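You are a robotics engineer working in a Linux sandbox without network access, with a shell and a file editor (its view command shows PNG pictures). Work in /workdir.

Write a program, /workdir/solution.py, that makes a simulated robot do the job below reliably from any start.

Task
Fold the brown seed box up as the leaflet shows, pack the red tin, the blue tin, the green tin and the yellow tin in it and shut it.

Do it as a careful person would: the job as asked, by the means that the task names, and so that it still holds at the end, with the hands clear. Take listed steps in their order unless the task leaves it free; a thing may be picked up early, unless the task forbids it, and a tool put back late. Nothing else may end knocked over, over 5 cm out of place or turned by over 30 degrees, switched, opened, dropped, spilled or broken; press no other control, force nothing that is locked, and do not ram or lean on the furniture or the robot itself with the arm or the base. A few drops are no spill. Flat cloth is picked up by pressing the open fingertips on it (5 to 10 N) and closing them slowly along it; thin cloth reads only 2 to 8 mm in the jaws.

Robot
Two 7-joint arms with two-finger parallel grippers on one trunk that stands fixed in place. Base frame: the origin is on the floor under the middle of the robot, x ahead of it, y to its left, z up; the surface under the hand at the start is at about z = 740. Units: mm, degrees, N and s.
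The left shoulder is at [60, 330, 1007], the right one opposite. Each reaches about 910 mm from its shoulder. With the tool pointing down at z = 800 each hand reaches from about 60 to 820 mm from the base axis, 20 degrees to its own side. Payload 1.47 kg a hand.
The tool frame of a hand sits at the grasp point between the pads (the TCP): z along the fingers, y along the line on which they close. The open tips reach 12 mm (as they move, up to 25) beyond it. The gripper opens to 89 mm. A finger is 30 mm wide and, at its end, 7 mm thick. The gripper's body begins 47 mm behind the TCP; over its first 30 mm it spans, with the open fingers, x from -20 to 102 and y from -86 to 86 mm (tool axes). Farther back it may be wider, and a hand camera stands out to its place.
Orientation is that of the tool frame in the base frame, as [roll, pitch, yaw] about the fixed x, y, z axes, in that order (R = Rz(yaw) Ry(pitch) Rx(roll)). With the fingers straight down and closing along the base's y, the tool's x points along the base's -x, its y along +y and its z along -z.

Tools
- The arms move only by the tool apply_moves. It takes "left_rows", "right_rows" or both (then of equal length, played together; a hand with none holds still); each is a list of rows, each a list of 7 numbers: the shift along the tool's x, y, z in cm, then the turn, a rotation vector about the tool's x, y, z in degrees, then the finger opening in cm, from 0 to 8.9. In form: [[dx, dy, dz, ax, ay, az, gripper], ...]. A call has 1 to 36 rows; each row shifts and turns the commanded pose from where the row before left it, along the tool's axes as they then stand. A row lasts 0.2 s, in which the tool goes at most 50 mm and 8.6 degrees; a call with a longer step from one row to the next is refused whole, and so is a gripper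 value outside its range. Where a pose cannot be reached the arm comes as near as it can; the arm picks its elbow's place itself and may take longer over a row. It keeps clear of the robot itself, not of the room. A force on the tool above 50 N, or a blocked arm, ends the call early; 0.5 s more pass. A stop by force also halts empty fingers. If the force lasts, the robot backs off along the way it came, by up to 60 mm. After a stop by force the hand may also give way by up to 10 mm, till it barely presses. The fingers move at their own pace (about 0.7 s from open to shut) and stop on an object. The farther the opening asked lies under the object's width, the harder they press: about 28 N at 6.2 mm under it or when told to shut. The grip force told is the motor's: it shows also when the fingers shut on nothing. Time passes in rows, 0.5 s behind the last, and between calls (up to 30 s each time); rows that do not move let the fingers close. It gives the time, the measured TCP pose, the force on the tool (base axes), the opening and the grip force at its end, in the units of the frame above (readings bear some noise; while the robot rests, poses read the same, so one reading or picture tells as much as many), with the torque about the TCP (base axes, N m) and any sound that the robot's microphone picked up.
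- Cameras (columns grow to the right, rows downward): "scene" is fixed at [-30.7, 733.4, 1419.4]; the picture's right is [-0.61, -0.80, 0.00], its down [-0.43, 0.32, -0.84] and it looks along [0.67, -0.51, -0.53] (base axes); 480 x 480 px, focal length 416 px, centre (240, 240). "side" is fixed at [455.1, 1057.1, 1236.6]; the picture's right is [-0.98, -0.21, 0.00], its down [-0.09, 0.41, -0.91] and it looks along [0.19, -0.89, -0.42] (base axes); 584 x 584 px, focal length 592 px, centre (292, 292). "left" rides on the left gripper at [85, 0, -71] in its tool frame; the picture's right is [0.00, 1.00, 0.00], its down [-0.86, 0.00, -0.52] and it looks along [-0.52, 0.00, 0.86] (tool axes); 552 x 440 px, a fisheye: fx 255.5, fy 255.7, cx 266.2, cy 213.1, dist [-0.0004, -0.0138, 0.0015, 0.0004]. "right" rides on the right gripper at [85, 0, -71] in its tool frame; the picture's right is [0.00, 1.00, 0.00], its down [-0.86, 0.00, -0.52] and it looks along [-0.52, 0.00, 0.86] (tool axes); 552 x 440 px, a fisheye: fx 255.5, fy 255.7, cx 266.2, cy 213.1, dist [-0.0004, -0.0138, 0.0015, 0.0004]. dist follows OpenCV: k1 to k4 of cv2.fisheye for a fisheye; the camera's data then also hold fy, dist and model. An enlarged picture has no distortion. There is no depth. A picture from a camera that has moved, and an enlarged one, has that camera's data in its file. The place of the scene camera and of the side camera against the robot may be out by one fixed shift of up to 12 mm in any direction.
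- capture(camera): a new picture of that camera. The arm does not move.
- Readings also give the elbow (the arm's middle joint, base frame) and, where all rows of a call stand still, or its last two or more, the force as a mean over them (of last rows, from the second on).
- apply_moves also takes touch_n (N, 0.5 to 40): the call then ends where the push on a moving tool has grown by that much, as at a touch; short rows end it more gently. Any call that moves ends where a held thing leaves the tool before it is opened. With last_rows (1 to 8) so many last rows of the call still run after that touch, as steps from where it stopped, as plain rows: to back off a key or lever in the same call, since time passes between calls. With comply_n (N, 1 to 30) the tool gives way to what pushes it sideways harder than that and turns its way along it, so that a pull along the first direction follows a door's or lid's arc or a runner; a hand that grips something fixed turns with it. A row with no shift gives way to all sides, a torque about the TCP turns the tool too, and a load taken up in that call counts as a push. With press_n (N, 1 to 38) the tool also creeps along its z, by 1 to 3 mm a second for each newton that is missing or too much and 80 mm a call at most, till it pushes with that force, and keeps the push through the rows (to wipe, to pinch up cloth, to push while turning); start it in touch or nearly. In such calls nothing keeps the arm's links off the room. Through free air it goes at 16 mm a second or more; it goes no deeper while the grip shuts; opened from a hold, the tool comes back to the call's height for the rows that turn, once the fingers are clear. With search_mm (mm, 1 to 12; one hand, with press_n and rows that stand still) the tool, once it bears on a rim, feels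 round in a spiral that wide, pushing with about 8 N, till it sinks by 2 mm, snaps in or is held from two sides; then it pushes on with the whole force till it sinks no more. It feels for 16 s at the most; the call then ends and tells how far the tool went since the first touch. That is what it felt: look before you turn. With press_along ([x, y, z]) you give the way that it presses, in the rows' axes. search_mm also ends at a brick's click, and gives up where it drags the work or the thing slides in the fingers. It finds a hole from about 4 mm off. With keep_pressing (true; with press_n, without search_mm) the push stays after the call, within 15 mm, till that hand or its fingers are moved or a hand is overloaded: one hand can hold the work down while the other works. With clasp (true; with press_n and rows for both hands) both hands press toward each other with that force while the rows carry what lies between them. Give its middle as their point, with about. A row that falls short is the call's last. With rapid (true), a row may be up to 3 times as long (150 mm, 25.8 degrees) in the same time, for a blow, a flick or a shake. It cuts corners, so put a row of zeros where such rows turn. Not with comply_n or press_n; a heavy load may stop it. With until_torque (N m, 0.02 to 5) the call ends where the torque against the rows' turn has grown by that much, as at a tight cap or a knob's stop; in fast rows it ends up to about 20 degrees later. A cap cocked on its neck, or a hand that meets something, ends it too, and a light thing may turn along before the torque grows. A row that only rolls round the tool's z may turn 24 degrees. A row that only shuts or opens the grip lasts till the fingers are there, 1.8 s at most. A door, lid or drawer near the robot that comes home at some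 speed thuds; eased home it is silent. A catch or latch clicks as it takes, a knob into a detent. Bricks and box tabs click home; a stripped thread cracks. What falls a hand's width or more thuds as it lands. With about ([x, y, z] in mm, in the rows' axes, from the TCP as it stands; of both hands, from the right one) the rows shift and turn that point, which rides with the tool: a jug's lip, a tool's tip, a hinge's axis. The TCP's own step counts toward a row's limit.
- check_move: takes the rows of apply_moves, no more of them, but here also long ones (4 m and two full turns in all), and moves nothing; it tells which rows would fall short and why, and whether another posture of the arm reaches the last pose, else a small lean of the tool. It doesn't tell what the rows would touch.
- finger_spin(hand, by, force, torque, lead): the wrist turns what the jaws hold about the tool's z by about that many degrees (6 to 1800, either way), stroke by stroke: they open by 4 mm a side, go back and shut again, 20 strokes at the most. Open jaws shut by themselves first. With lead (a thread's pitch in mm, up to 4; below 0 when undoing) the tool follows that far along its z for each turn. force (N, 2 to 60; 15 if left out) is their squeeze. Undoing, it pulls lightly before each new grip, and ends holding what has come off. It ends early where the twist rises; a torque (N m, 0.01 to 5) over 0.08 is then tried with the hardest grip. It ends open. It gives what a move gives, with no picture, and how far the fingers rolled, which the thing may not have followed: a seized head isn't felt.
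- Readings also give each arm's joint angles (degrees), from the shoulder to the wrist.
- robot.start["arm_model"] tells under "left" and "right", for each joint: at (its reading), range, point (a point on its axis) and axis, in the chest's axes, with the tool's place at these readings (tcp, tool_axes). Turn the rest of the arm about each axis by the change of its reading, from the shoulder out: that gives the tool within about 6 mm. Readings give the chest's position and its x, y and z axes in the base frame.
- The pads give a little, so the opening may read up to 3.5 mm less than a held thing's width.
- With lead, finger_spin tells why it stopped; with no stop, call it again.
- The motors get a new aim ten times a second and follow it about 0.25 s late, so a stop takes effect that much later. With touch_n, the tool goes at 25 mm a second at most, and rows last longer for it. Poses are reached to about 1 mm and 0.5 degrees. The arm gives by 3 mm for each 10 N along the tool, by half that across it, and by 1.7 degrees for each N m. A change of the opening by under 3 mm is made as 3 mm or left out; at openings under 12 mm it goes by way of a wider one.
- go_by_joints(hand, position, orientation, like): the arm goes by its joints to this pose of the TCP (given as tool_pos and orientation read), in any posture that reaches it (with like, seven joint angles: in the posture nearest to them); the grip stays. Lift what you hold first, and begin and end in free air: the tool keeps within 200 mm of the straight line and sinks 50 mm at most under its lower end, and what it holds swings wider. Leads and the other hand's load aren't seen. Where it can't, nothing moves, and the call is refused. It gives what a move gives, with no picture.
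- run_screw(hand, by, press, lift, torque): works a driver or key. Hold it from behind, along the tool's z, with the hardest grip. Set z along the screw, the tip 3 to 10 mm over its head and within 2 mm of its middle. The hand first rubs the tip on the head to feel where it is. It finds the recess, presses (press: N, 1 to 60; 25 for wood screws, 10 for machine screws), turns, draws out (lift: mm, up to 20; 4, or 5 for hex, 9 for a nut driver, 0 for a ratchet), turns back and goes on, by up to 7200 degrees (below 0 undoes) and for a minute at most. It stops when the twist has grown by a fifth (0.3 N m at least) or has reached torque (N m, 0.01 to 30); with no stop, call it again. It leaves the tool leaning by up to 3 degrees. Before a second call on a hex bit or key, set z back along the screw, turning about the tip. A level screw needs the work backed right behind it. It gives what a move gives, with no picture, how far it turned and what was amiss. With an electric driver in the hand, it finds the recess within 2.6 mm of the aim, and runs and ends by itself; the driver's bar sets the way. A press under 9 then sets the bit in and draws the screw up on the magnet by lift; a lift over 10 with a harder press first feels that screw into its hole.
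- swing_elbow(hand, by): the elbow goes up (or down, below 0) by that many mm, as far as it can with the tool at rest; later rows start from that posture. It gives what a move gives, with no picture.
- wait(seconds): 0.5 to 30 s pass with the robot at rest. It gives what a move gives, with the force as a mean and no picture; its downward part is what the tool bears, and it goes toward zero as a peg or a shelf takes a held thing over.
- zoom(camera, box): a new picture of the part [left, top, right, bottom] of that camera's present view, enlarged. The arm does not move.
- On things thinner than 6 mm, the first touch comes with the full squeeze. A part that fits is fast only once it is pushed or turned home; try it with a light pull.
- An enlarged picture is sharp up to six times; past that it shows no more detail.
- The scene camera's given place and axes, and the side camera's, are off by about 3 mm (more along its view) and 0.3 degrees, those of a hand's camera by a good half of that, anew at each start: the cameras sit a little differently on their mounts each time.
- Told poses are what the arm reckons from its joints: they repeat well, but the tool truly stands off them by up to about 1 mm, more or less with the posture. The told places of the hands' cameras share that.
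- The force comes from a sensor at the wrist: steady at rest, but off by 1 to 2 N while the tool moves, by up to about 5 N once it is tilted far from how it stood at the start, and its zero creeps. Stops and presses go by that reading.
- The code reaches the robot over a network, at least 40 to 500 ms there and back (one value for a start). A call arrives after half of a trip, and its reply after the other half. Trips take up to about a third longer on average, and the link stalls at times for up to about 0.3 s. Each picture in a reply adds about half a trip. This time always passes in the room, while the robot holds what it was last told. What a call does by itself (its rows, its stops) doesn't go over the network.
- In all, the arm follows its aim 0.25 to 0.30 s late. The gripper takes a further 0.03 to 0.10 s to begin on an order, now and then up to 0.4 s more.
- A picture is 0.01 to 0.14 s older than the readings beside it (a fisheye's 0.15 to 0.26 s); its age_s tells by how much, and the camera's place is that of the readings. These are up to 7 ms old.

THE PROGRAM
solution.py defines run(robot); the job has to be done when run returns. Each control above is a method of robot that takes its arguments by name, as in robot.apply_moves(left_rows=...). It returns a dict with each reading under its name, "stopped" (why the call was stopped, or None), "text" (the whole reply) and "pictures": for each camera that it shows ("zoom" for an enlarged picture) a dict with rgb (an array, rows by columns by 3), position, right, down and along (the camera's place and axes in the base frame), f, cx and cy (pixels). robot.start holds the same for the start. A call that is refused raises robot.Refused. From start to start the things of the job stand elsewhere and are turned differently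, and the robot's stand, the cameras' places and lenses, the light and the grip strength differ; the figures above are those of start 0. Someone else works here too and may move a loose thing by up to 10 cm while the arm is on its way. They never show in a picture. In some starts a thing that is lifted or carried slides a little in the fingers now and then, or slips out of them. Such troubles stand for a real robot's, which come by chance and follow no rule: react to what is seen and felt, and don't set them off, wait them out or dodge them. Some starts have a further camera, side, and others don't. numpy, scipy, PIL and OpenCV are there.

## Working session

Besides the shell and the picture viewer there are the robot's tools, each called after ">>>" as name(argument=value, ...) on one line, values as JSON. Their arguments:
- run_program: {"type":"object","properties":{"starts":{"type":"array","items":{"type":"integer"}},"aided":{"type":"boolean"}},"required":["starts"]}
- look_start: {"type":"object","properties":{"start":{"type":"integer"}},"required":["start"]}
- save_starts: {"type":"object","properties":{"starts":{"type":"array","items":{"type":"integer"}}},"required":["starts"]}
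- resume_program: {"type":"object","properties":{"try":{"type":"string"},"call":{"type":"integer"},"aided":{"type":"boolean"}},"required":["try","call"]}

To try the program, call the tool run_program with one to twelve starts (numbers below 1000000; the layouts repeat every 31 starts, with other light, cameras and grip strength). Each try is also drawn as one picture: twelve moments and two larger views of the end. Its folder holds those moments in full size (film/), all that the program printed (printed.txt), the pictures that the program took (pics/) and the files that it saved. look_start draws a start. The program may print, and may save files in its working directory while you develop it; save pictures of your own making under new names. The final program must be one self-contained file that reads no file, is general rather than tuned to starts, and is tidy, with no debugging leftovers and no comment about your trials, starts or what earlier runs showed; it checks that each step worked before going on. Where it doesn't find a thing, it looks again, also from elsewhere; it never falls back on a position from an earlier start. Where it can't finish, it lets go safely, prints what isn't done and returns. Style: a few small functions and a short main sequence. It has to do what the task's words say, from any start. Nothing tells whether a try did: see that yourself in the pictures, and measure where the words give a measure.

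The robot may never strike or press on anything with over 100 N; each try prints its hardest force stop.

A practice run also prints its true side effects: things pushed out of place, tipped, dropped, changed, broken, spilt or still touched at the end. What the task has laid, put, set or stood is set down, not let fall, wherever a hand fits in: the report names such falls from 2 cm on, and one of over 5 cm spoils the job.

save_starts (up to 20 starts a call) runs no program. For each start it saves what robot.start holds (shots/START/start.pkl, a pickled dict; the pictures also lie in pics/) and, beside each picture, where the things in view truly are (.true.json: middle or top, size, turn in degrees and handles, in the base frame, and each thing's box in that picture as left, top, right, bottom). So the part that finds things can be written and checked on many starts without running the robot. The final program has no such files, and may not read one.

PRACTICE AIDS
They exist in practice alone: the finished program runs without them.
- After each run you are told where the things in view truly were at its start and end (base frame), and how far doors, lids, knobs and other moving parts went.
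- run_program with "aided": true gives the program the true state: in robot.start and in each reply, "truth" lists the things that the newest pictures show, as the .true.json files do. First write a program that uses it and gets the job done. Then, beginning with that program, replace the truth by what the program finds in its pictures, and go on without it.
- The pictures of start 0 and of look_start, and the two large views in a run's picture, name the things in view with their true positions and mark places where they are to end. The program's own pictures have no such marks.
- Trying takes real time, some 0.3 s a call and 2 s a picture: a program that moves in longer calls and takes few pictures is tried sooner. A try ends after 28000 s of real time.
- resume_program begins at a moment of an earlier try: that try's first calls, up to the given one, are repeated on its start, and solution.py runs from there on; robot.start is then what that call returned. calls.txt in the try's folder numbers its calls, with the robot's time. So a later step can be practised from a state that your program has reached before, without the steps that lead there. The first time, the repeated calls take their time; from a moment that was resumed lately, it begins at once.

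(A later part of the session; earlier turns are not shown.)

```bash
cd /workdir && sed -n 361,760p src/3_job.py
```

```text
    arms.move({hand: rolling(box, [(90, 5, 0), (90, 45, 5), (90, 85, 10)], 0)}, step=4)
    back = rolling(box, [(90, 80, 5), (80, 55, 0), (40, 35, 0)], 0)
    arms.move({hand: back + [raised(back[-1][0], 30)]}, step=10)
    box.angles['wall top'] = 42
    job.watch(hand, creases=['inner wall'])


def pinch_front_wall(arms, hand, unloaded):
    """Closes the fingers astride the wall, easing it up while the tabs scrape on the base; then bears down on it."""
    for _ in range(10):
        if arms.grip(hand, 3) < 11.5:
            arms.press(hand, 10, unloaded)
            arms.grip(hand, 35)
            arms.shift(hand, 45 * Z)
            return
        arms.shift(hand, 2 * Z)
    raise Trouble('the inner wall does not go down')


def roll_inner_wall(job, hand):
    """One finger rolls the inner wall over and down, while the other comes to back the front wall."""
    arms, box = job.arms, job.box

    def astride(inner):
        (y, z), lean = inner_wall_spot(90, min(92, 130 - 0.55 * inner), inner), np.interp(inner, [30, 56], [25, 0])
        return at_front_wall(box, y, z, (y + HALF_CARD) / cos(lean), lean)

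    front, top, inner = (box.angles[panel] for panel in FRONT)
    path = rolling(box, [(front - 14, top, inner), (88, 66, inner), (90, 92, max(inner, 30))], 48)
    arms.travel({hand: (raised(path[0][0], 35), 48)})
    arms.move({hand: path[:1]})
    unloaded = arms.force(hand)
    arms.move({hand: path}, step=5)
    box.angles['inner wall'] = 58
    arms.move({hand: [astride(a) for a in range(30, 103, 8) if a > inner for _ in range(2)]}, step=5)
    pinch_front_wall(arms, hand, unloaded)
    box.angles.update({panel: 90 for panel in PANELS if box.angles[panel]}, **dict(zip(FRONT, (90, 82, 97))))


def lock_front_wall(job, hand):
    """Folds the wall top over and the inner wall down, and presses on them till both tabs have clicked home."""
    arms, box = job.arms, job.box
    job.in_work = ['front wall', 'inner wall']
    if box.angles['wall top'] < 25:
        crease_wall_top(job, hand)
    if box.angles['front wall'] < 80:
        roll_inner_wall(job, hand)
    for force in (19, 25, 31, 37):
        with holding(job, hand, [(0, -73, 62), (0, -73, 46)], tilted(0, 0, X), force, across=0):
            arms.wait(1)
        if arms.clicks >= 2:
            return
        arms.travel({hand: at_front_wall(box, 23, 62, 35, 0)})
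        arms.move({hand: [at_front_wall(box, 21, 20, 35, 0)]}, step=10)
        pinch_front_wall(arms, hand, arms.force(hand))
    raise Trouble('the tabs do not click into their slots')


def fold_first_side(job):
    drag_to_edge(job)
    if not job.eyes.mounts:
        calibrate(job)
    with holding_base(job, 'left'):
        raise_side(job, 'right')
    job.watch(*HANDS)


def fold_second_side(job):
    drag_to_edge(job)
    with holding_base(job, 'right'):
        raise_side(job, 'left')
        turn_ears_in(job, 'left')
    job.watch(*HANDS)


def fold_front(job):
    drag_to_edge(job)
    with holding_base(job, 'left', toward=(0.6, 0.8), y=25):
        if job.box.angles['front wall'] < 30:
            turn_ears_in(job, 'right')
        raise_front_wall(job, 'right')
        lock_front_wall(job, 'right')
    job.watch(*HANDS)


def under_lid(angle, off):
    return outer_face([0, 83.5, -11], Y, angle, 150, 1.5 * off)


def raise_back_wall(job):
    """Turns the tray round so that the lid overhangs the table, and lifts the back wall by the lid."""
    carry(job, station(job, job.edge + 196, 90, [(-135, y, 0) for y in range(-80, 190, 10)]))
    with holding_base(job, 'left', toward=(1, -0.3), y=-10):
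        crease(job, 'right', 'back wall', 40, lambda _: lift_from_beside(job, 'right', under_lid, 98, 92, 36), y=100)
    job.watch(*HANDS, y=100)


@contextmanager
def holding_lid(job, hand):
    """Lays the raised lid flat on the table, which tips the empty tray up for good, and pins it there."""
    sign, angles = job.box.side_of(hand), job.box.angles
    way = [outer_face([-5 * sign, 76.5, HALF_CARD], Y, angle, 103.5, -3) for angle in (*range(64, 10, -6), 0)]
    with holding(job, hand, [way[0] + [0, 15, 25]] + way, leaning(sign * X, 25)):
        if not angles['base']:
            angles['base'] = angles['back wall'] = angles['back wall'] - 4
        job.watch(OTHER[hand], y=190)
        yield
    job.arms.shift(hand, 120 * OUTWARD[hand] * Y, step=40)


def fold_wing(job, hand):
    crease(job, hand, flank(job.box.side_of(hand), 'lid wing'), 59,
           lambda further: fold_flank(job, hand, 'lid wing', 236, 190, 122 + further, 0.5), y=190)


def fold_flap(job, hand, top):
    box, sign = job.box, job.box.side_of(hand)

    def under(angle, off):
        return outer_face([0, 270.6, -13.5], Y, angle, np.interp(angle, [0, 60], [20, 32]), off)

    def finger(point):
        return box.tip(np.add(point, [5 * sign, 269.6, 0]), leaning(sign * X, 30), 15)[0]

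    def pushing(angle, off=0):
        return finger(outer_face(HALF_CARD * Z, Y, angle, 27, off))

    if box.angles['lid flap'] < 20:
        lift_from_beside(job, hand, under, 50, 80, 40)
    job.arms.travel({hand: finger((0, 42, 60))})
    job.arms.move({hand: [finger((0, y, z)) for y, z in ((42, 0), (30, 2), (24, 8), (14, 16))]
                   + [pushing(a) for a in np.linspace(90, top, 8)]}, step=10)
    job.arms.wait(10)
    job.arms.move({hand: [pushing(a) for a in range(150, 70, -15)] + [pushing(75, 10), raised(pushing(75, 10), 50)]})


def fold_first_wing(job):
    with holding_lid(job, 'right'):
        fold_wing(job, 'left')


def fold_second_wing_and_flap(job):
    with holding_lid(job, 'left'):
        fold_wing(job, 'right')
        crease(job, 'right', 'lid flap', 87, lambda further: fold_flap(job, 'right', 155 + further), y=190)


def right_the_tray(job):
    """Lifts the lid a little, so that the tipped tray settles on its base again."""
    job.in_work = ['base']
    if job.box.angles['base'] > 15:
        lift_from_beside(job, 'right', under_lid, 66, 26, 26)
    job.box.angles['base'] = 0
    job.watch(*HANDS, y=40, creases=['back wall'])
    if job.box.angles['back wall'] < 20:
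        job.box.angles.update({'base': 35, 'back wall': 35})
        raise Trouble('the tray stays tipped')


def bring_near(job):
    """Carries the tray to where both hands reach all of it, unless it stands there."""
    x = np.clip(job.box.pose[0], job.edge + 95, max(535, job.edge + 95))
    carry(job, station(job, max(x, 510), 90, [(-100, y, 0) for y in range(-80, 81, 10)]))


# ---------------------------------------------------------------- packing and shutting

PLACES = {'red': (34, -27), 'blue': (34, 30), 'green': (-34, -27), 'yellow': (-34, 30)}


def over(point, z, azimuth=0):
    """The pose of the right hand with the middle of its pads at a height over a point."""
    axes = tilted(-20, 0, [cos(azimuth), sin(azimuth), 0])
    return frame([point[0], point[1], TABLE + z] - 20 * axes[:, 2], axes)


def tins_below(job, point, z, reach):
    job.arms.travel({'right': (over(point, z), 68)})
    return find_tins(job.eyes.view('right'), point, reach)


def spot_tin(job, colour):
    """Looks over the table for a tin and ends above it; gives the tins seen from there."""
    for x, y in ((60, -320), (20, -60), (120, -460), (-60, -420), (-60, -160), (140, -220)):
        tins = tins_below(job, job.middle + [x, y, 0], 200, 300)
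        for _ in range(3):
            if colour in tins:
                aimed, tins = tins[colour], tins_below(job, tins[colour], 85, 150)
                if colour in tins and np.linalg.norm(tins[colour] - aimed) < 25:
                    return tins
    raise Trouble(f'the {colour} tin is nowhere to be seen')


def grip_azimuth(job, tin, others):
    """The turn of the hand at which the fingers have room on both sides of a tin."""
    card = border_points(panel_frames(job.box.pose, job.box.angles))
    rims = [other + 24 * np.array([cos(a), sin(a), 0]) for other in others for a in range(0, 360, 20)]
    things = np.vstack([card[(card[:, 2] > TABLE + 10) & (card[:, 2] < TABLE + 50)], *rims])[:, :2]

    def room(azimuth):
        fingers = tin[:2] + np.outer([-38, 38], [-sin(azimuth), cos(azimuth)])
        return min(np.linalg.norm(things[:, None] - fingers, axis=-1).min(), 18) - abs(azimuth) / 100

    return max(range(-90, 90, 15), key=room)


def packed(job):
    """Looks into the tray; gives the colours of the tins that lie on their places."""
    job.arms.travel({'left': job.aside('left', 230), 'right': (over(job.box.point([0, 0, 0]), 110), 68)})
    tins = find_tins(job.look()[1], job.box.pose, 120)
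    return [colour for colour, tin in tins.items() if np.linalg.norm(tin - job.box.point([*PLACES[colour], 30])) < 10]


def pick_tin(job, colour):
    """Closes the right hand on a tin where it lies."""
    tins = spot_tin(job, colour)
    tin = tins.pop(colour)
    azimuth, on_board = grip_azimuth(job, tin, tins.values()), job.clearance(tin[None])[0] < 15
    job.arms.move({'right': [(over(tin, z, azimuth), 62) for z in (70, 50)]})
    job.arms.move({'right': [over(tin, 21 if on_board else 18, azimuth)]}, step=5, touch_n=8)
    if job.arms.now['stopped'] or not 42 < job.arms.grip('right', 40) < 50:
        raise Trouble(f'the fingers miss the {colour} tin')


def set_tin_down(job, colour):
    """Carries the tin just over the wall and lowers it on its place; where something is in the way, back again."""
    arms, box = job.arms, job.box
    taken = arms.aim['right']
    for low in (over(box.point([*PLACES[colour], 0]), 18, box.pose[2] - 90), taken):
        above = [raised(T, over((0, 0), 64)[2, 3] - T[2, 3]) for T in (arms.aim['right'], low)]
        arms.move({'right': above}, step=25)
        arms.move({'right': [raised(low, -6)]}, step=4, touch_n=3)
        if arms.pose('right')[2, 3] < low[2, 3] + 12:
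            break
    arms.grip('right', 54)
    arms.shift('right', 60 * Z)


def pack(job):
    """Packs tins until all four are seen on their places in the tray."""
    job.in_work = []
    for _ in range(3 * len(PLACES)):
        inside = packed(job)
        bring_near(job)
        missing = [colour for colour in PLACES if colour not in inside]
        if not missing:
            return
        job.arms.travel({'left': job.aside('left', 230)})
        pick_tin(job, missing[0])
        set_tin_down(job, missing[0])
    raise Trouble('the tins do not get to their places')


def lid_point(back_wall, lid, x, radius, off=0):
    """A point on the outside of the lid, for these angles of the back wall and the lid."""
    hinge = np.array([x, 76.5 + 43.1 * cos(back_wall), HALF_CARD + 43.1 * sin(back_wall)])
    return outer_face(hinge, Y, back_wall + lid, radius, off)


def behind_lid(box, back_wall, lid, off=0, x=0, radius=125):
    """The waypoint of a closed right hand that pushes the lid from behind."""
    if back_wall + lid < 90:
        point = lid_point(back_wall, lid, x, 144.5, off) - 22 * Z
    else:
        point = lid_point(back_wall, lid, x, radius, off)
    return box.tip(point + 7 * Y, tilted(-20, 0, X), -15)


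def astride_wing(box, hand, lid, x, opening=33, off=0):
    """The waypoint of a hand with one finger on the lid at x and the other on the wing beside it."""
    sign, slope = box.side_of(hand), max(90 + lid, 128)
    axes = pointing([1.15 * sign * cos(slope), 0, -1], [0, cos(slope), sin(slope)])
    pad = np.sign(axes[:, 1] @ [0, sin(slope), -cos(slope)])
    return box.tip(lid_point(90, lid, sign * x, 115, off) + axes[:, 2], axes, 14, pad, opening)


def swing_lid_over(job):
    """With the left hand on the front wall, the right one brings the lid over till the wings near the sides."""
    arms, box = job.arms, job.box
    first, lid = box.angles['back wall'] - 6, min(box.angles['lid'], 35)
    start = behind_lid(box, first, lid, 10)[0]
    arms.travel({'right': raised(start, 90)})
    arms.move({'right': [start]})
    with holding(job, 'left', [(35, -73, 85), (35, -73, 46)], tilted(20, -15, -Y), force=11, across=-8):
        arms.move({'right': [behind_lid(box, a, lid) for a in np.linspace(first, 90, 7)]
                   + [behind_lid(box, 90, a) for a in np.linspace(lid, 35, 5)[1:]]}, step=15)
        arms.move({'right': [astride_wing(box, 'right', 36, x, 0) for x in (10, 70)]
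                   + [astride_wing(box, 'right', 38, 70, opening) for opening in (12, 20, 27, 33)]}, step=10)
    arms.shift('left', 125 * Y, step=40)


def guide_wings_in(job):
    arms, box = job.arms, job.box

    def both(*places, step):
        arms.move({hand: [astride_wing(box, hand, *place) for place in places] for hand in HANDS}, step)

    arms.travel({'left': astride_wing(box, 'left', 38, 135, off=8)})
    arms.move({'left': [astride_wing(box, 'left', 38, 70, off=8)]}, step=15)
    both((38, 70), (38, 52), step=3)
    both(*[(lid, 52) for lid in (45, 52, 58, 64)], step=5)
    both((64, 70), (64, 110, 33, 30), step=8)


def tuck_flap_in(job):
    arms, box = job.arms, job.box

    def on_lid(lid, off=0):
        return behind_lid(box, 90, lid, off, -15, 110)

    def at_flap(y, z=53, x=20):
        return box.tip((x, y, z), tilted(20, -10, -Y), -15)

    arms.travel({'left': at_flap(-105, 70, 130), 'right': on_lid(62, 40)})
    arms.move({'left': [at_flap(-95)], 'right': [on_lid(62, 5)]}, step=15)
    arms.move({'right': [on_lid(70)]}, step=6)
    arms.move({'left': [at_flap(-63.5)]}, step=6)
    arms.move({'right': [on_lid(75), on_lid(80)]}, step=4)
    arms.move({'left': [at_flap(-95), at_flap(-100, 90, 150)]}, step=15)
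    arms.move({'right': [on_lid(lid) for lid in (85, 88, 90, 91.5, 91.5)]}, step=4)
    arms.move({'right': [on_lid(90, 60)]}, step=15)


def shut(job):
    """Shuts the lid with its wings and its flap inside the walls, where they hold it."""
    angles = job.box.angles
    job.in_work = ['back wall', 'lid']
    job.arms.rearrange('right', job.aside('right'))
    job.watch(*HANDS, y=40)
    if angles['back wall'] + angles['lid'] < 140:
        bring_near(job)
        swing_lid_over(job)
        guide_wings_in(job)
        angles.update({'back wall': 90, 'lid': 62})
        job.look(creases=job.in_work)
    if angles['back wall'] + angles['lid'] < 140:
        raise Trouble('the wings of the lid do not go in')
    tuck_flap_in(job)
    angles.update({'lid': 90, 'lid flap': 90, 'left lid wing': 90, 'right lid wing': 90})
    job.watch(*HANDS, creases=['lid'])
    if angles['back wall'] + angles['lid'] < 175:
        raise Trouble('the lid does not stay shut')


# ---------------------------------------------------------------- the job

STEPS = {
    'find the blank': survey,
    'fold one side up': fold_first_side,
    'fold the other side up and its ears in': fold_second_side,
    'fold the other ears in and the front wall up, over and down': fold_front,
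    'fold the back wall up': raise_back_wall,
    'fold one wing of the lid in': fold_first_wing,
    'fold the other wing and the flap in': fold_second_wing_and_flap,
    'set the tray upright': right_the_tray,
    'pack the four tins': pack,
    'shut the lid': shut,
}


def let_go(arms):
    """Sets down what a hand holds, and draws both hands back along their fingers."""
    for hand in sorted(HANDS, key=lambda hand: arms.force(hand)[2]):
        if arms.width(hand) > arms.jaw[hand] + 1.5:
            arms.shift(hand, -60 * Z, step=4, touch_n=3)
        if arms.width(hand) > 1:
            arms.grip(hand, min(89, arms.width(hand) + 12))
        T = arms.pose(hand)
        arms.move({hand: [T @ frame(Z * min(0, T[2, 3] - TABLE - 160))]}, step=12)


def attempt(job, step):
    """Runs a step. After trouble the hands let go, look again and take it up from where it stands."""
    troubles = (Trouble, job.arms.robot.Refused)
    for again in range(5):
        try:
            if again and job.room is not None:
                for hand in HANDS:
                    job.arms.rearrange(hand, job.aside(hand))
                job.overlook(job.in_work)
            step(job)
            return True
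        except troubles as trouble:
            print('Trouble:', trouble)
            with suppress(*troubles):
                let_go(job.arms)
                job.arms.travel({hand: job.aside(hand) for hand in HANDS})
    return False


def run(robot):
    job, to_do = Job(robot), list(STEPS)
    while to_do and attempt(job, STEPS[to_do[0]]):
        to_do.pop(0)
    print('Not done: ' + '; '.join(to_do) if to_do else 'The box is folded, packed and shut.')
```

```bash
cd /workdir && cat src/2_see.py
```

```text
# ---------------------------------------------------------------- the box

def whole(right_half):
    return right_half + [(-x, y) for x, y in reversed(right_half)]


# Box axes: from the middle of the base, x to the right and y toward the lid. Each panel has its
# parent and its flat outline, anticlockwise from one end of its crease to the other.
PANELS = {
    'base': (None, whole([(81.5, -76.5), (81.5, 76.5)])),
    'front wall': ('base', whole([(-81.5, -76.5), (-81.5, -119.5)])),
    'wall top': ('front wall', whole([(-77, -119.5), (-77, -126.5)])),
    'inner wall': ('wall top', whole([(-77, -126.5), (-74.7, -165.7), (-62, -165.7), (-60, -168.7),
                                      (-28, -168.7), (-26, -165.7)])),
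    'back wall': ('base', whole([(80.3, 76.5), (80.3, 119.6)])),
    'lid': ('back wall', whole([(76.3, 119.6), (76.3, 262.6)])),
    'lid flap': ('lid', whole([(71, 262.6), (60, 297.3)])),
}
FLANKS = {
    'side': ('base', [(81.5, -73.2), (122.2, -73.2), (122.2, 73.2), (81.5, 73.2)]),
    'front ear': ('side', [(83.3, -73.2), (83.3, -127.5), (110.7, -127.5), (120.5, -108), (120.5, -73.2)]),
    'back ear': ('side', [(121, 73.2), (121, 103), (111, 122), (83.3, 122), (83.3, 73.2)]),
    'lid wing': ('lid', [(77, 125.5), (89, 131), (103, 151), (110.3, 166), (110.3, 243), (77, 256)]),
}


def flank(sign, part):
    return ('right ' if sign > 0 else 'left ') + part if part in FLANKS else part


PANELS.update({flank(sign, part): (flank(sign, parent), [(sign * x, y) for x, y in outline[::sign]])
               for part, (parent, outline) in FLANKS.items() for sign in (1, -1)})
FRONT = ['front wall', 'wall top', 'inner wall']
HALF_CARD = 1.5
BALANCE = np.array([0, 60, 0])


def placed(pose):
    """The frame of a box that lies on the table at (x, y, yaw)."""
    return frame([pose[0], pose[1], TABLE]) @ turn(Z, pose[2])


def corners(panel):
    return np.array([(x, y, HALF_CARD) for x, y in PANELS[panel][1]])


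def panel_frames(pose, angles):
    """The frame of each panel; the angle of the base is how far the tray is tipped onto its back wall."""
    frames = {'base': placed(pose) @ turn(-X, angles['base'], corners('back wall')[0])}
    for panel, (parent, _) in list(PANELS.items())[1:]:
        first, last = corners(panel)[[0, -1]]
        frames[panel] = frames[parent] @ turn(first - last, angles[panel], first)
    return np.array(list(frames.values()))


def borders(spacing=5):
    """Points along the flat panels' borders, with the outward normal and the panel's number for each."""
    samples = [(point, unit(np.cross(b - a, Z)), number) for number, panel in enumerate(PANELS)
               for a, b in zip(corners(panel), np.roll(corners(panel), -1, axis=0))
               for point in np.linspace(a, b, 2 + int(np.linalg.norm(b - a) / spacing))[1:-1]]
    return [np.array(column) for column in zip(*samples)]


def blank_map():
    """The number of the panel at each square millimetre of the flat blank, or -1."""
    numbers = np.full((640, 640), -1, np.int16)
    for number, panel in enumerate(PANELS):
        cv2.fillPoly(numbers, [np.round(corners(panel)[:, 1::-1] + 320).astype(np.int32)], number)
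    return numbers


BORDER, BORDER_NORMAL, BORDER_PANEL = borders()
BLANK = blank_map()


def border_points(frames, out=0, up=0):
    """The border points of the folded box, moved outward in their panel's plane and up from it."""
    T = frames[BORDER_PANEL]
    return np.einsum('nij,nj->ni', T[:, :3, :3], BORDER + out * BORDER_NORMAL + up * Z) + T[:, :3, 3]


def panel_in_sight(frames, eye, points):
    """The number of the first panel on the ray from the eye through each point, or -1."""
    depths = []
    for number, T in enumerate(np.linalg.inv(frames)):
        origin, rays = moved(T, eye), (points - eye) @ T[:3, :3].T
        depth = (HALF_CARD - origin[2]) / (rays[:, 2] + 1e-9)
        x, y, _ = np.clip(origin + depth[:, None] * rays + 320.5, 0, 639).astype(int).T
        depths.append(np.where((BLANK[x, y] == number) & (depth > 0), depth, np.inf))
    return np.where(np.isfinite(np.min(depths, axis=0)), np.argmin(depths, axis=0), -1)


class Box:
    """Where the box was last seen, and how far each crease is folded."""

    def __init__(self):
        self.pose, self.angles = None, dict.fromkeys(PANELS, 0.0)

    def point(self, point):
        return moved(placed(self.pose), point)

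    def tip(self, point, axes, across=0, pad=0, opening=0):
        """The waypoint for a fingertip on a point, all given in the box's axes."""
        return placed(self.pose) @ tip_at(point, axes, across, pad, opening), opening

    def side_of(self, hand):
        return int(np.sign(OUTWARD[hand] * sin(self.pose[2])))


# ---------------------------------------------------------------- seeing

CELL = 4.0
GROUND = np.stack(np.meshgrid(np.arange(200, 1000, CELL), np.arange(-500, 760, CELL), TABLE, indexing='ij'), -1)[:, :, 0]


def project(picture, points):
    """Columns and rows at which points appear in a picture."""
    x, y, z = ((points - picture['position']) @ picture[axis] for axis in ('right', 'down', 'along'))
    if picture.get('model') == 'fisheye':
        r = np.hypot(x, y) + 1e-9
        angle = np.arctan2(r, z)
        scale = angle * np.polyval([*picture['dist'][::-1], 1], angle ** 2) / r
    else:
        scale = 1 / np.maximum(z, 1)
    return np.stack([picture['cx'] + picture['f'] * x * scale,
                     picture['cy'] + picture.get('fy', picture['f']) * y * scale], -1) - 0.5


def sample(image, pixels):
    """An image's values at a grid of pixel places; NaN outside of it."""
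    pixels = pixels.astype(np.float32)
    return cv2.remap(image, pixels[..., 0], pixels[..., 1], cv2.INTER_LINEAR, borderValue=(np.nan,) * 3)


def shades(rgb):
    """Brightness, warmth and greenness on a log scale, so that light and colour cast are mere offsets."""
    red, green, blue = np.moveaxis(np.log(cv2.GaussianBlur(rgb.astype(np.float32), (0, 0), 0.7) + 6), -1, 0)
    return np.stack([green, red - blue, 2 * green - red - blue], -1)


class Eyes:
    """Takes pictures, with their colours told against the table top's."""

    def __init__(self, robot):
        self.robot, self.table, self.mounts = robot, {}, {}
        for camera, picture in robot.start['pictures'].items():
            seen = sample(shades(picture['rgb']), project(picture, GROUND[60:180, 25:300])).reshape(-1, 3)
            seen = seen[seen[:, 0] > np.nanmedian(seen[:, 0]) - 0.5]
            counts, bins = np.histogram(seen[:, 1], np.arange(-0.6, 1, 0.02))
            warmth = bins[np.argmax(ndimage.gaussian_filter1d(counts * 1.0, 2))]
            self.table[camera] = np.median(seen[abs(seen[:, 1] - warmth) < 0.1], axis=0)

    def view(self, camera, picture=None):
        picture = picture or self.robot.capture(camera=camera)['pictures'][camera]
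        view = {**picture, 'camera': camera, 'shades': shades(picture['rgb']) - self.table[camera]}
        return remounted(view, self.mounts.get(camera, np.zeros(6)))


def is_table(seen):
    return (abs(seen[..., 0] + 0.15) < 0.6) & (abs(seen[..., 1]) < 0.17) & (abs(seen[..., 2]) < 0.09)


def bare_table(views):
    """The cells of GROUND in which some view shows the table top."""
    return np.any([is_table(cv2.blur(sample(view['shades'], project(view, GROUND)), (3, 1))) for view in views], axis=0)


def table_edge(views):
    """The x of the table's front edge."""
    share = np.max([bare_table([view])[:, 60:260].mean(axis=1) for view in views], axis=0)
    rise = np.convolve(share, [1] * 5 + [-1] * 5, 'same')
    return GROUND[np.argmax(rise[:100]), 0, 0] - CELL / 2


def free_room(views, box, edge):
    """For each cell of GROUND, the distance to the nearest thing on the table other than the box."""
    under_box = panel_in_sight(panel_frames(box.pose, box.angles), box.point(1e5 * Z), GROUND.reshape(-1, 3)) >= 0
    free = ndimage.binary_dilation(under_box.reshape(GROUND.shape[:2]), iterations=2)
    free |= bare_table(views) | (GROUND[..., 0] < edge + 10)
    return CELL * ndimage.distance_transform_edt(~ndimage.binary_opening(~free, iterations=3))


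def before_table(view, points, edge):
    """Whether points appear in front of the table top rather than the floor."""
    eye = view['position']
    return eye[0] + (points[..., 0] - eye[0]) * (eye[2] - TABLE) / np.maximum(eye[2] - points[..., 2], 1) > edge + 4


class Contour:
    """The edges of the box that a view should show, and what it does show across each of them."""

    OFFSETS = np.arange(-16, 16.1, 0.5)

    def __init__(self, view, frames, edge, offsets=OFFSETS):
        eye, normals = view['position'], frames[:, :3, 2]
        inner, outer = border_points(frames, -2), border_points(frames, 2)
        facing = np.sign(((eye - inner) * normals[BORDER_PANEL]).sum(axis=1))
        self.face = (-HALF_CARD * facing * np.sign(((eye - inner) * (outer - inner)).sum(axis=1)))[:, None]
        beyond = panel_in_sight(frames, eye, outer)
        self.shown = ((panel_in_sight(frames, eye, inner) == BORDER_PANEL)
                      & ((beyond < 0) | (abs((normals[beyond] * normals[BORDER_PANEL]).sum(axis=1)) < 0.9)))
        self.on_table = ((beyond < 0) & before_table(view, outer, edge))[self.shown]
        along = project(view, inner + np.cross(normals[BORDER_PANEL], outer - inner)) - project(view, inner)
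        self.across = (facing[:, None] * unit(along)[:, ::-1] * [-1, 1])[self.shown]
        lines = self.pixels(view, frames)[:, None] + offsets[:, None] * self.across[:, None]
        inside, outside = (sample(view['shades'], lines + k * self.across[:, None]) for k in (-1.5, 1.5))
        step, card = inside - outside, np.clip(inside[..., 1] / 0.2, 0, 1)
        against_table = np.tanh(step[..., 1] / 0.35) * (outside[..., 0] > -1.2)
        against_other = 0.7 * np.tanh(abs(step[..., 0]) / 0.35) * ((beyond < 0)[self.shown, None] | (outside[..., 1] > 0.15))
        self.match = np.nan_to_num(card * np.maximum(0, np.where(self.on_table[:, None], against_table, against_other)))

    def pixels(self, view, frames):
        return project(view, border_points(frames, up=self.face)[self.shown])

    def misses(self, reach):
        """How many pixels outward each edge is really seen, within about this reach, and how surely."""
        near = self.match * np.exp(-(self.OFFSETS / reach) ** 2 / 2)
        weights = self.match ** 4 * (abs(self.OFFSETS - self.OFFSETS[near.argmax(axis=1), None]) <= 3)
        return weights @ self.OFFSETS / (weights.sum(axis=1) + 1e-9), near.max(axis=1)


def remounted(view, error):
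    """A view whose camera is shifted and turned a little on its mount."""
    axes = np.column_stack([view['right'], view['down'], view['along']])
    right, down, along = (axes @ cv2.Rodrigues(np.radians(error[3:]))[0]).T
    return {**view, 'position': view['position'] + axes @ error[:3], 'right': right, 'down': down, 'along': along}


def fit(model, spreads, edge, reaches=(12, 8, 5, 3, 2, 1.5, 1.5)):
    """The changes, each of about its spread, for which model(changes) = (frames, views) matches the pictures."""
    changes = np.zeros(len(spreads))
    for reach in reaches:
        frames, views = model(changes)
        nudged = [model(changes + 0.01 * nudge) for nudge in np.eye(len(changes))]
        slopes, misses = [np.diag(1 / np.array(spreads))], [-changes / spreads]
        for i, view in enumerate(views):
            contour = Contour(view, frames, edge)
            miss, sure = contour.misses(reach)
            shifts = np.array([contour.pixels(v[i], f) for f, v in nudged]) - contour.pixels(view, frames)
            slopes.append((100 * (shifts * contour.across).sum(axis=-1) * sure).T)
            misses.append(miss * sure)
        changes += np.linalg.lstsq(np.vstack(slopes), np.concatenate(misses), rcond=None)[0]
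    return changes


def fit_box(views, pose, angles, edge):
    """The pose and the angles near the given ones that match the views."""
    loose = [panel for panel in angles if angles[panel]]

    def state(changes):
        return pose + changes[:3], {**angles, **{p: angles[p] + c for p, c in zip(loose, changes[3:])}}

    return state(fit(lambda changes: (panel_frames(*state(changes)), views), [30, 30, 15] + [1] * len(loose), edge))


def agreement(views, pose, angles, edge):
    """The share of the box's outline that has card just inside it and table just outside it."""
    frames, right, wrong = panel_frames(pose, angles), 0, 0
    for view in views:
        contour = Contour(view, frames, edge, np.zeros(1))
        open_beyond = panel_in_sight(frames, view['position'], border_points(frames, 9))[contour.shown] < 0
        pairs = contour.pixels(view, frames)[:, None] + [[-4], [4]] * contour.across[:, None]
        inside, outside = sample(view['shades'], pairs)[contour.on_table & open_beyond].swapaxes(0, 1)
        right += ((inside[:, 1] > 0.2) & is_table(outside)).sum()
        wrong += (is_table(inside) | ((inside[:, 1] > 0.25) & (outside[:, 1] > 0.25))).sum()
    return right / (right + wrong + 3)


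def scan_crease(views, pose, angles, edge, panel):
    """The angle at which a panel's edges best match the views; its present one unless another is clearly better."""
    def match(angle):
        frames = panel_frames(pose, {**angles, panel: angle})
        seen = sum((Contour(view, frames, edge, np.array([-1, 0, 1])).match.max(axis=1) - 0.35).sum() for view in views)
        return seen + 4 * (abs(angle - angles[panel]) < 8)

    return float(max(range(-50 if 'ear' in panel else 0, 111, 2), key=match))


def search_box(views, angles, edge):
    """The likeliest poses of the box anywhere on the table, one for each quarter turn."""
    points = border_points(panel_frames((0, 0, 0), angles), -4)[::7] - TABLE * Z
    levels = np.round(points[:, 2], -1)

    def card_at(height):
        seen = [(sample(view['shades'], project(view, GROUND + height * Z)), view) for view in views]
        return sum(before_table(view, GROUND + height * Z, edge) * ((s[..., 1] > 0.2) - np.float32(2) * is_table(s))
                   for s, view in seen)

    def best_at(yaw):
        cells = np.round(moved(turn(Z, yaw), points)[:, :2] / CELL).astype(int)
        score = sum(np.roll(maps[level], -cell, (0, 1)) for cell, level in zip(cells, levels))
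        return score.max(), *GROUND[np.unravel_index(np.argmax(score), score.shape)][:2], yaw

    maps = {level: card_at(level) for level in set(levels)}
    return [np.array(max(best_at(yaw) for yaw in range(first, first + 90, 4))[1:]) for first in range(-180, 180, 90)]


def mount_errors(views, pose, edge):
    """How each hand's camera sits on its mount, from views of the flat blank with the hands turned two ways."""
    flat = dict.fromkeys(PANELS, 0.0)

    def errors(changes):
        return dict(zip(HANDS, changes[3:].reshape(2, 6)))

    def model(changes):
        return panel_frames(pose + changes[:3], flat), [remounted(v, errors(changes)[v['camera']]) for v in views]

    return errors(fit(model, [30, 30, 15] + 2 * ([2] * 3 + [0.2] * 3), edge))


def ring(inner, outer):
    r = np.hypot(*np.mgrid[-outer:outer + 1, -outer:outer + 1])
    inside = (r >= inner) & (r <= outer)
    return inside / inside.sum()


# The warmth and greenness of each tin's rim against its white label.
PAINTS = {'red': (1, -1), 'blue': (-1, -0.35), 'green': (0, 1), 'yellow': (1, 0.65)}


def find_tins(view, middle, reach):
    """The middles of the tins' tops within reach of a place, by the tins' colours."""
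    span = np.arange(-reach, reach + 1.0)
    grid = np.stack(np.meshgrid(middle[0] + span, middle[1] + span, TABLE + 30, indexing='ij'), -1)[:, :, 0]
    seen = np.nan_to_num(sample(view['shades'], project(view, grid)))
    palest = np.exp(seen[..., 0] - np.maximum(0, (seen[..., 2] + abs(seen[..., 1])) / 2))
    label, rim = (cv2.filter2D(palest, -1, ring(*radii)) for radii in ((12, 19), (20, 25)))
    contrast = (label - rim) / (label + 0.3)
    peaks = (contrast == ndimage.maximum_filter(contrast, 35)) & (contrast > 0.3)
    tints = cv2.filter2D(seen, -1, ring(20, 23) - np.pad(ring(0, 16), 7))[peaks][:, 1:]
    likeness = contrast[peaks] * np.minimum(np.linalg.norm(tints, axis=1), 0.4)
    return {max(PAINTS, key=lambda colour: unit(PAINTS[colour]) @ tints[i]): grid[peaks][i]
            for i in np.argsort(likeness) if likeness[i] > 0.065}
```

```bash
cd /workdir && cat dev/shim.py; cat dev/build.sh; cat dev/ed.py; cat dev/sum.py; cat dev/looks.py; cat dev/r1.py; ls runs | tail -12
```

```text
# ======== development shim ========
import sys, pickle, inspect, os, time as _time
np.set_printoptions(suppress=True, linewidth=200, precision=1)
SHORT={'front wall':'FW','wall top':'WT','inner wall':'IW','left front ear':'LFE','right front ear':'RFE','left back ear':'LBE','right back ear':'RBE','left side':'LS','right side':'RS','back wall':'BW','lid':'LID','lid flap':'FL','left lid wing':'LW','right lid wing':'RW'}
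class Spy:
    def __init__(s, robot):
        s.r=robot; s.start=robot.start; s.Refused=robot.Refused; s.n=BASE_CALL; s.ang={}; s.shown={}; s.box=None; s.tins=[]; s.plan=''; s.note(robot.start)
    def note(s,r):
        tins=[]
        for t in r.get('truth',[]):
            if t['name']=='brown seed box': s.box=[*t['centre'],t['yaw'],t['tilt']]
            elif 'now' in t and t['name'][15:] in SHORT: s.ang[t['name'][15:]]=t['now']
            elif t['name'].endswith('tin'): tins.append(t['centre'])
        if tins: s.tins=tins
    def __getattr__(s,name):
        def call(**kw):
            r=getattr(s.r,name)(**kw); s.n+=1; s.note(r)
            who=[f.function for f in inspect.stack(0)[1:8] if f.function not in('move','<lambda>','__enter__','__exit__','call','crease','run','<module>','real_run','<dictcomp>','<listcomp>')][:2]
            now={SHORT[k]:round(v) for k,v in s.ang.items()}
            if s.box: now['box']=','.join(str(round(v)) for v in s.box)
            ch=' '.join(f'{k}={v}' for k,v in now.items() if (s.shown.get(k,0)!=v if k=='box' else abs(s.shown.get(k,0)-v)>1))
            for e in ch.split(): s.shown[e.split('=')[0]]=now[e.split('=')[0]]
            o=''
            if 'left_wrist_force' in r and name!='capture':
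                for h in HANDS:
                    F=np.array(r[h+'_wrist_force']); w=r[h+'_width']
                    if np.linalg.norm(F)>2.5: o+=f" {h[0]}F{','.join(str(round(v)) for v in F)}"
                    if w>0.5 and s.shown.get(h)!=round(w): o+=f" {h[0]}w{w}"
                    s.shown[h]=round(w)
            ex=[e[:170] for e in r['text'].split('\n') if e and not e.startswith(('time','left_','right_','chest')) and 'stops so far' not in e and 'joints allow' not in e] if name=='apply_moves' else []
            if s.plan and who[0]!='travel': ex.append(s.plan); s.plan=''
            if ex and 'out of reach' in ' '.join(ex): ex.append(str([r[h+'_joint angles'] for h in HANDS]))
            if name not in('capture','zoom') and (ch or ex or (who[0] not in('travel','shift') and who!=['wait','look'])): print(f"{s.n} t{r['time']:.0f} {'<'.join(who[:2 if who[0] in('travel','shift','grip','wait') else 1])}{o} {ch}",*ex)
            return r
        return call
def keep(job,views,tag,**kw):
    spy=job.arms.robot
    pickle.dump(dict(views=[{k:v for k,v in w.items() if k!='shades'} for w in views],box=spy.box,ang=dict(spy.ang),tins=spy.tins,table=job.eyes.table,mounts=job.eyes.mounts,
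        edge=job.edge,room=job.room,pose=job.box.pose,angles=dict(job.box.angles),aim=job.arms.aim,jaw=dict(job.arms.jaw),who=[f.function for f in inspect.stack(0)[2:7]],**kw),open(f'{tag}_{spy.n:03d}.pkl','wb'))
_find=Job.find_box; _agree=agreement; _shares=[]
def agreement(*a):
    _shares.append(_agree(*a)); return _shares[-1]
def find_box(job,views,creases=()):
    spy=job.arms.robot; before=(job.box.pose,dict(job.box.angles)); _shares.clear(); ok=_find(job,views,creases); keep(job,views,'look',creases=creases,before=before)
    o=f"   see{spy.n} {' '.join(f'{s:.2f}' for s in _shares)}"
    if ok and spy.box:
        x,y,z,yaw,tilt=spy.box; d=76.5*(1-cos(tilt)); o+=' err '+','.join(f'{v:.1f}' for v in job.box.pose-[x+d*sin(yaw),y-d*cos(yaw),yaw])
    elif ok: o+=' at '+','.join(f'{v:.0f}' for v in job.box.pose)
    print(o,*[f"{SHORT.get(c,c)}~{job.box.angles[c]:.0f}" for c in creases],'' if ok else 'LOST'); return ok
Job.find_box=find_box
_tins=find_tins
def find_tins(view,*a):
    f=_tins(view,*a); job=JOB[0]; keep(job,[view],'tin',args=a); T=np.array(job.arms.robot.tins or [[0,0,0]])
    print('   tins',*[c[0]+','.join(f'{v:.0f}' for v in (p-T[np.argmin(np.hypot(*(T-p)[:,:2].T))])[:2]) for c,p in f.items()]); return f
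_spots=drag_spots
def drag_spots(job,frames):
    r=_spots(job,frames); T=frames[-1]; job.arms.robot.plan=f"to {T[0,3]:.0f},{T[1,3]:.0f},{np.degrees(np.arctan2(T[1,0],T[0,0])):.0f} by {[v[:2].tolist() for v in (r or {}).values()]}"; return r
JOB=[]; _init=Job.__init__
def init(job,robot): _init(job,robot); JOB.append(job)
Job.__init__=init
def restore(robot,path):
    path='/workdir/runs/'+path
    L=pickle.load(open(path,'rb')); robot.start={**robot.r.wait(seconds=.5),'pictures':{}}; robot.ang.update(L['ang']); job=Job(robot); robot.n+=1
    job.eyes.table,job.eyes.mounts,job.edge,job.room,job.box.pose,job.box.angles,job.arms.aim,job.arms.jaw=[L[k] for k in 'table mounts edge room pose angles aim jaw'.split()]
    return job
def goon(job,first,last=None):
    for name in list(STEPS)[first:last]:
        if not attempt(job,STEPS[name]): return print('FAILED',name)
real_run=run
def run(robot):
    sys.stdout=open('log.txt','w',buffering=1); t=_time.time()
    try: (resume if BASE_CALL else real_run)(Spy(robot))
    except Exception:
        import traceback; print(traceback.format_exc()[-700:])
    print('real',round(_time.time()-t))
#!/bin/bash
# build.sh            final file;  build.sh TRUTH(0/1) [call resume_file]  dev file
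cd /workdir; cat src/1_base.py src/2_see.py src/3_job.py > solution.py
if [ -n "$1" ]; then echo -e "\nTRUTH=$1; BASE_CALL=${2:-0}" >> solution.py; cat dev/shim.py $3 >> solution.py; fi
python3 -m py_compile solution.py
def sub(s,a,b):
    assert s.count(a)==1,(s.count(a),a); return s.replace(a,b)
def between(s,a,b,new):
    i=s.index(a); j=s.index(b,i); return s[:i]+new+s[j:]
import sys,glob,re,numpy as np
for d in sorted(glob.glob(f'/workdir/runs/{sys.argv[1]}*')):
    L=open(d+'/log.txt').read().split('\n'); T='\n'.join(L)
    see=[l for l in L if l.startswith('   see')]
    errs=[(max(abs(float(v)) for v in m.group(1).split(',')),l.split()[0]) for l in see[int(len(see)*.3):] if (m:=re.search(r'err (\S+)',l))]
    F=[(round(np.linalg.norm(eval(m))),l.split()[0],l.split()[2]) for l in L for m in re.findall(r' [lr]F(\S+)',l)]
    print('==',d[14:],'drags',len(re.findall(r' by \[',T)),'pinch',T.count('grip<pinch'),'err',sorted(errs)[-2:],'F',max(F),'reach',[l.split()[0] for l in L if 'out of reach' in l])
    print('  ',' '.join(m for l in see for m in re.findall(r'\S+~\S+',l)))
    k=0
    for i,l in enumerate(L):
        if re.search('Trouble|LOST|Not done|is folded|Error',l) and k<7: k+=1; print('  ',L[i-1].split()[0] if L[i-1].split() else '',l[:130])
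import sys,pickle,glob,numpy as np,cv2
from PIL import Image
d=sys.argv[1]; lo,hi=int(sys.argv[2]),int(sys.argv[3]); cols=int(sys.argv[4]); w=int(sys.argv[5]); ims=[]
for f in sorted(glob.glob(d+'/*_*.pkl'),key=lambda f:f[-7:]):
    n=int(f[-7:-4])
    if lo<=n<=hi:
        L=pickle.load(open(f,'rb'))
        for v in L['views']:
            im=cv2.resize(v['rgb'][:360],(w,w*360//552),interpolation=cv2.INTER_AREA); cv2.putText(im,f"{n} {v['camera'][0]} {','.join(L.get('creases',()))}",(3,14),0,.5,(255,255,0)); ims.append(im)
ims+=[ims[0]*0]*(-len(ims)%cols)
Image.fromarray(np.vstack([np.hstack(ims[i:i+cols]) for i in range(0,len(ims),cols)])).save('view/a.png'); print(len(ims))

def resume(robot):
    job=restore(robot,f'050_start29/look_{BASE_CALL}.pkl'); arms,box=job.arms,job.box
    lock_front_wall(job,'right'); arms.shift('left',70*Z); job.watch(*HANDS); goon(job,4)
047_start3
048_start29
049_start29
050_start29
050_start3
051_start29
052_start29
053_start29
054_start3
054_start33
054_start47
054_start66
```

```bash
cd /workdir && for s in 33 47 66; do echo == $s; grep -n -B6 -m1 "Trouble" runs/054_start$s/log.txt | cut -c1-260; ls runs/054_start$s | grep look | tail -8 | tr '\n' ' '; done; grep -n "lift_from_beside" runs/054_start3/log.txt | cut -c1-200
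```

```text
== 33
91-182 t426 carry box=533,169,743,90,1
92-183 t428 grip<carry lw30.0 box=533,169,742,90,0
93-   see188 0.29 0.14 0.14 0.98 0.99 err 0.6,-0.4,-0.1 
94-190 t442 holding lF-4,0,9 box=533,169,741,90,0
95-   see196 0.97 err 2.2,1.1,0.0 
96-198 t454 lift_from_beside lF-1,0,2  stopped in row 7 (right hand): the force on the tool passed its limit at 77 N (the readings are from after the stop); the commanded pose is now the measured one
97:Trouble: stopped in row 7 (right hand): the force on the tool passed its limit at 77 N (the readings are from after the stop); the commanded pose is now the measured one
look_207.pkl look_215.pkl look_226.pkl look_234.pkl look_246.pkl look_254.pkl look_265.pkl look_273.pkl == 47
86-171 t428 carry box=633,169,744,90,1
87-172 t430 grip<carry lw30.0 box=633,170,742,90,0
88-   see177 0.25 0.53 0.10 0.99 0.99 err 1.6,2.1,0.3 
89-179 t444 holding lF-3,1,7 box=634,170,741,90,0
90-   see185 0.96 err 1.9,3.6,0.4 
91-187 t457 lift_from_beside rF-2,-1,2  stopped in row 7 (right hand): the force on the tool passed its limit at 57 N (the readings are from after the stop); the commanded pose is now the measured one
92:Trouble: stopped in row 7 (right hand): the force on the tool passed its limit at 57 N (the readings are from after the stop); the commanded pose is now the measured one
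look_196.pkl look_204.pkl look_215.pkl look_223.pkl look_234.pkl look_243.pkl look_254.pkl look_262.pkl == 66
92-183 t436 carry box=585,169,743,90,1
93-184 t438 grip<carry lw29.9 box=585,169,742,90,0
94-   see189 0.27 0.46 0.18 0.87 0.99 err 0.9,0.5,-0.1 
95-191 t452 holding lF-3,0,10 box=585,169,741,90,0
96-   see197 0.95 err 2.0,1.0,0.2 
97-199 t464 lift_from_beside lF-1,-1,4 box=586,170,741,90,0 stopped in row 8 (right hand): the force on the tool passed its limit at 88 N (the readings are from after the stop); the commanded pose is now the measured one
98:Trouble: stopped in row 8 (right hand): the force on the tool passed its limit at 88 N (the readings are from after the stop); the commanded pose is now the measured one
look_209.pkl look_217.pkl look_229.pkl look_237.pkl look_249.pkl look_257.pkl look_269.pkl look_277.pkl 62:133 t268 lift_from_beside lF0,3,16 rF-6,-4,2 LFE=90 FW=91 box=381,171,741,-89,0
63:134 t270 wait<lift_from_beside lF0,3,16 rF-6,-3,2 
64:135 t274 lift_from_beside lF0,3,17 LFE=88 FW=49
95:194 t388 lift_from_beside lF-1,0,18 BW=89 LW=2
96:195 t391 wait<lift_from_beside lF-1,-1,18 
97:196 t395 lift_from_beside lF-1,0,18 BW=40
115:238 t470 lift_from_beside lF1,3,13 rF-4,-3,-2 FL=82
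116:239 t473 wait<lift_from_beside lF1,3,13 rF-4,-2,-3 FL=84
117:240 t477 lift_from_beside lF1,2,13 FL=45
123:251 t512 lift_from_beside BW=36 box=532,171,741,90,0
124:252 t514 wait<lift_from_beside 
125:253 t518 lift_from_beside 
```

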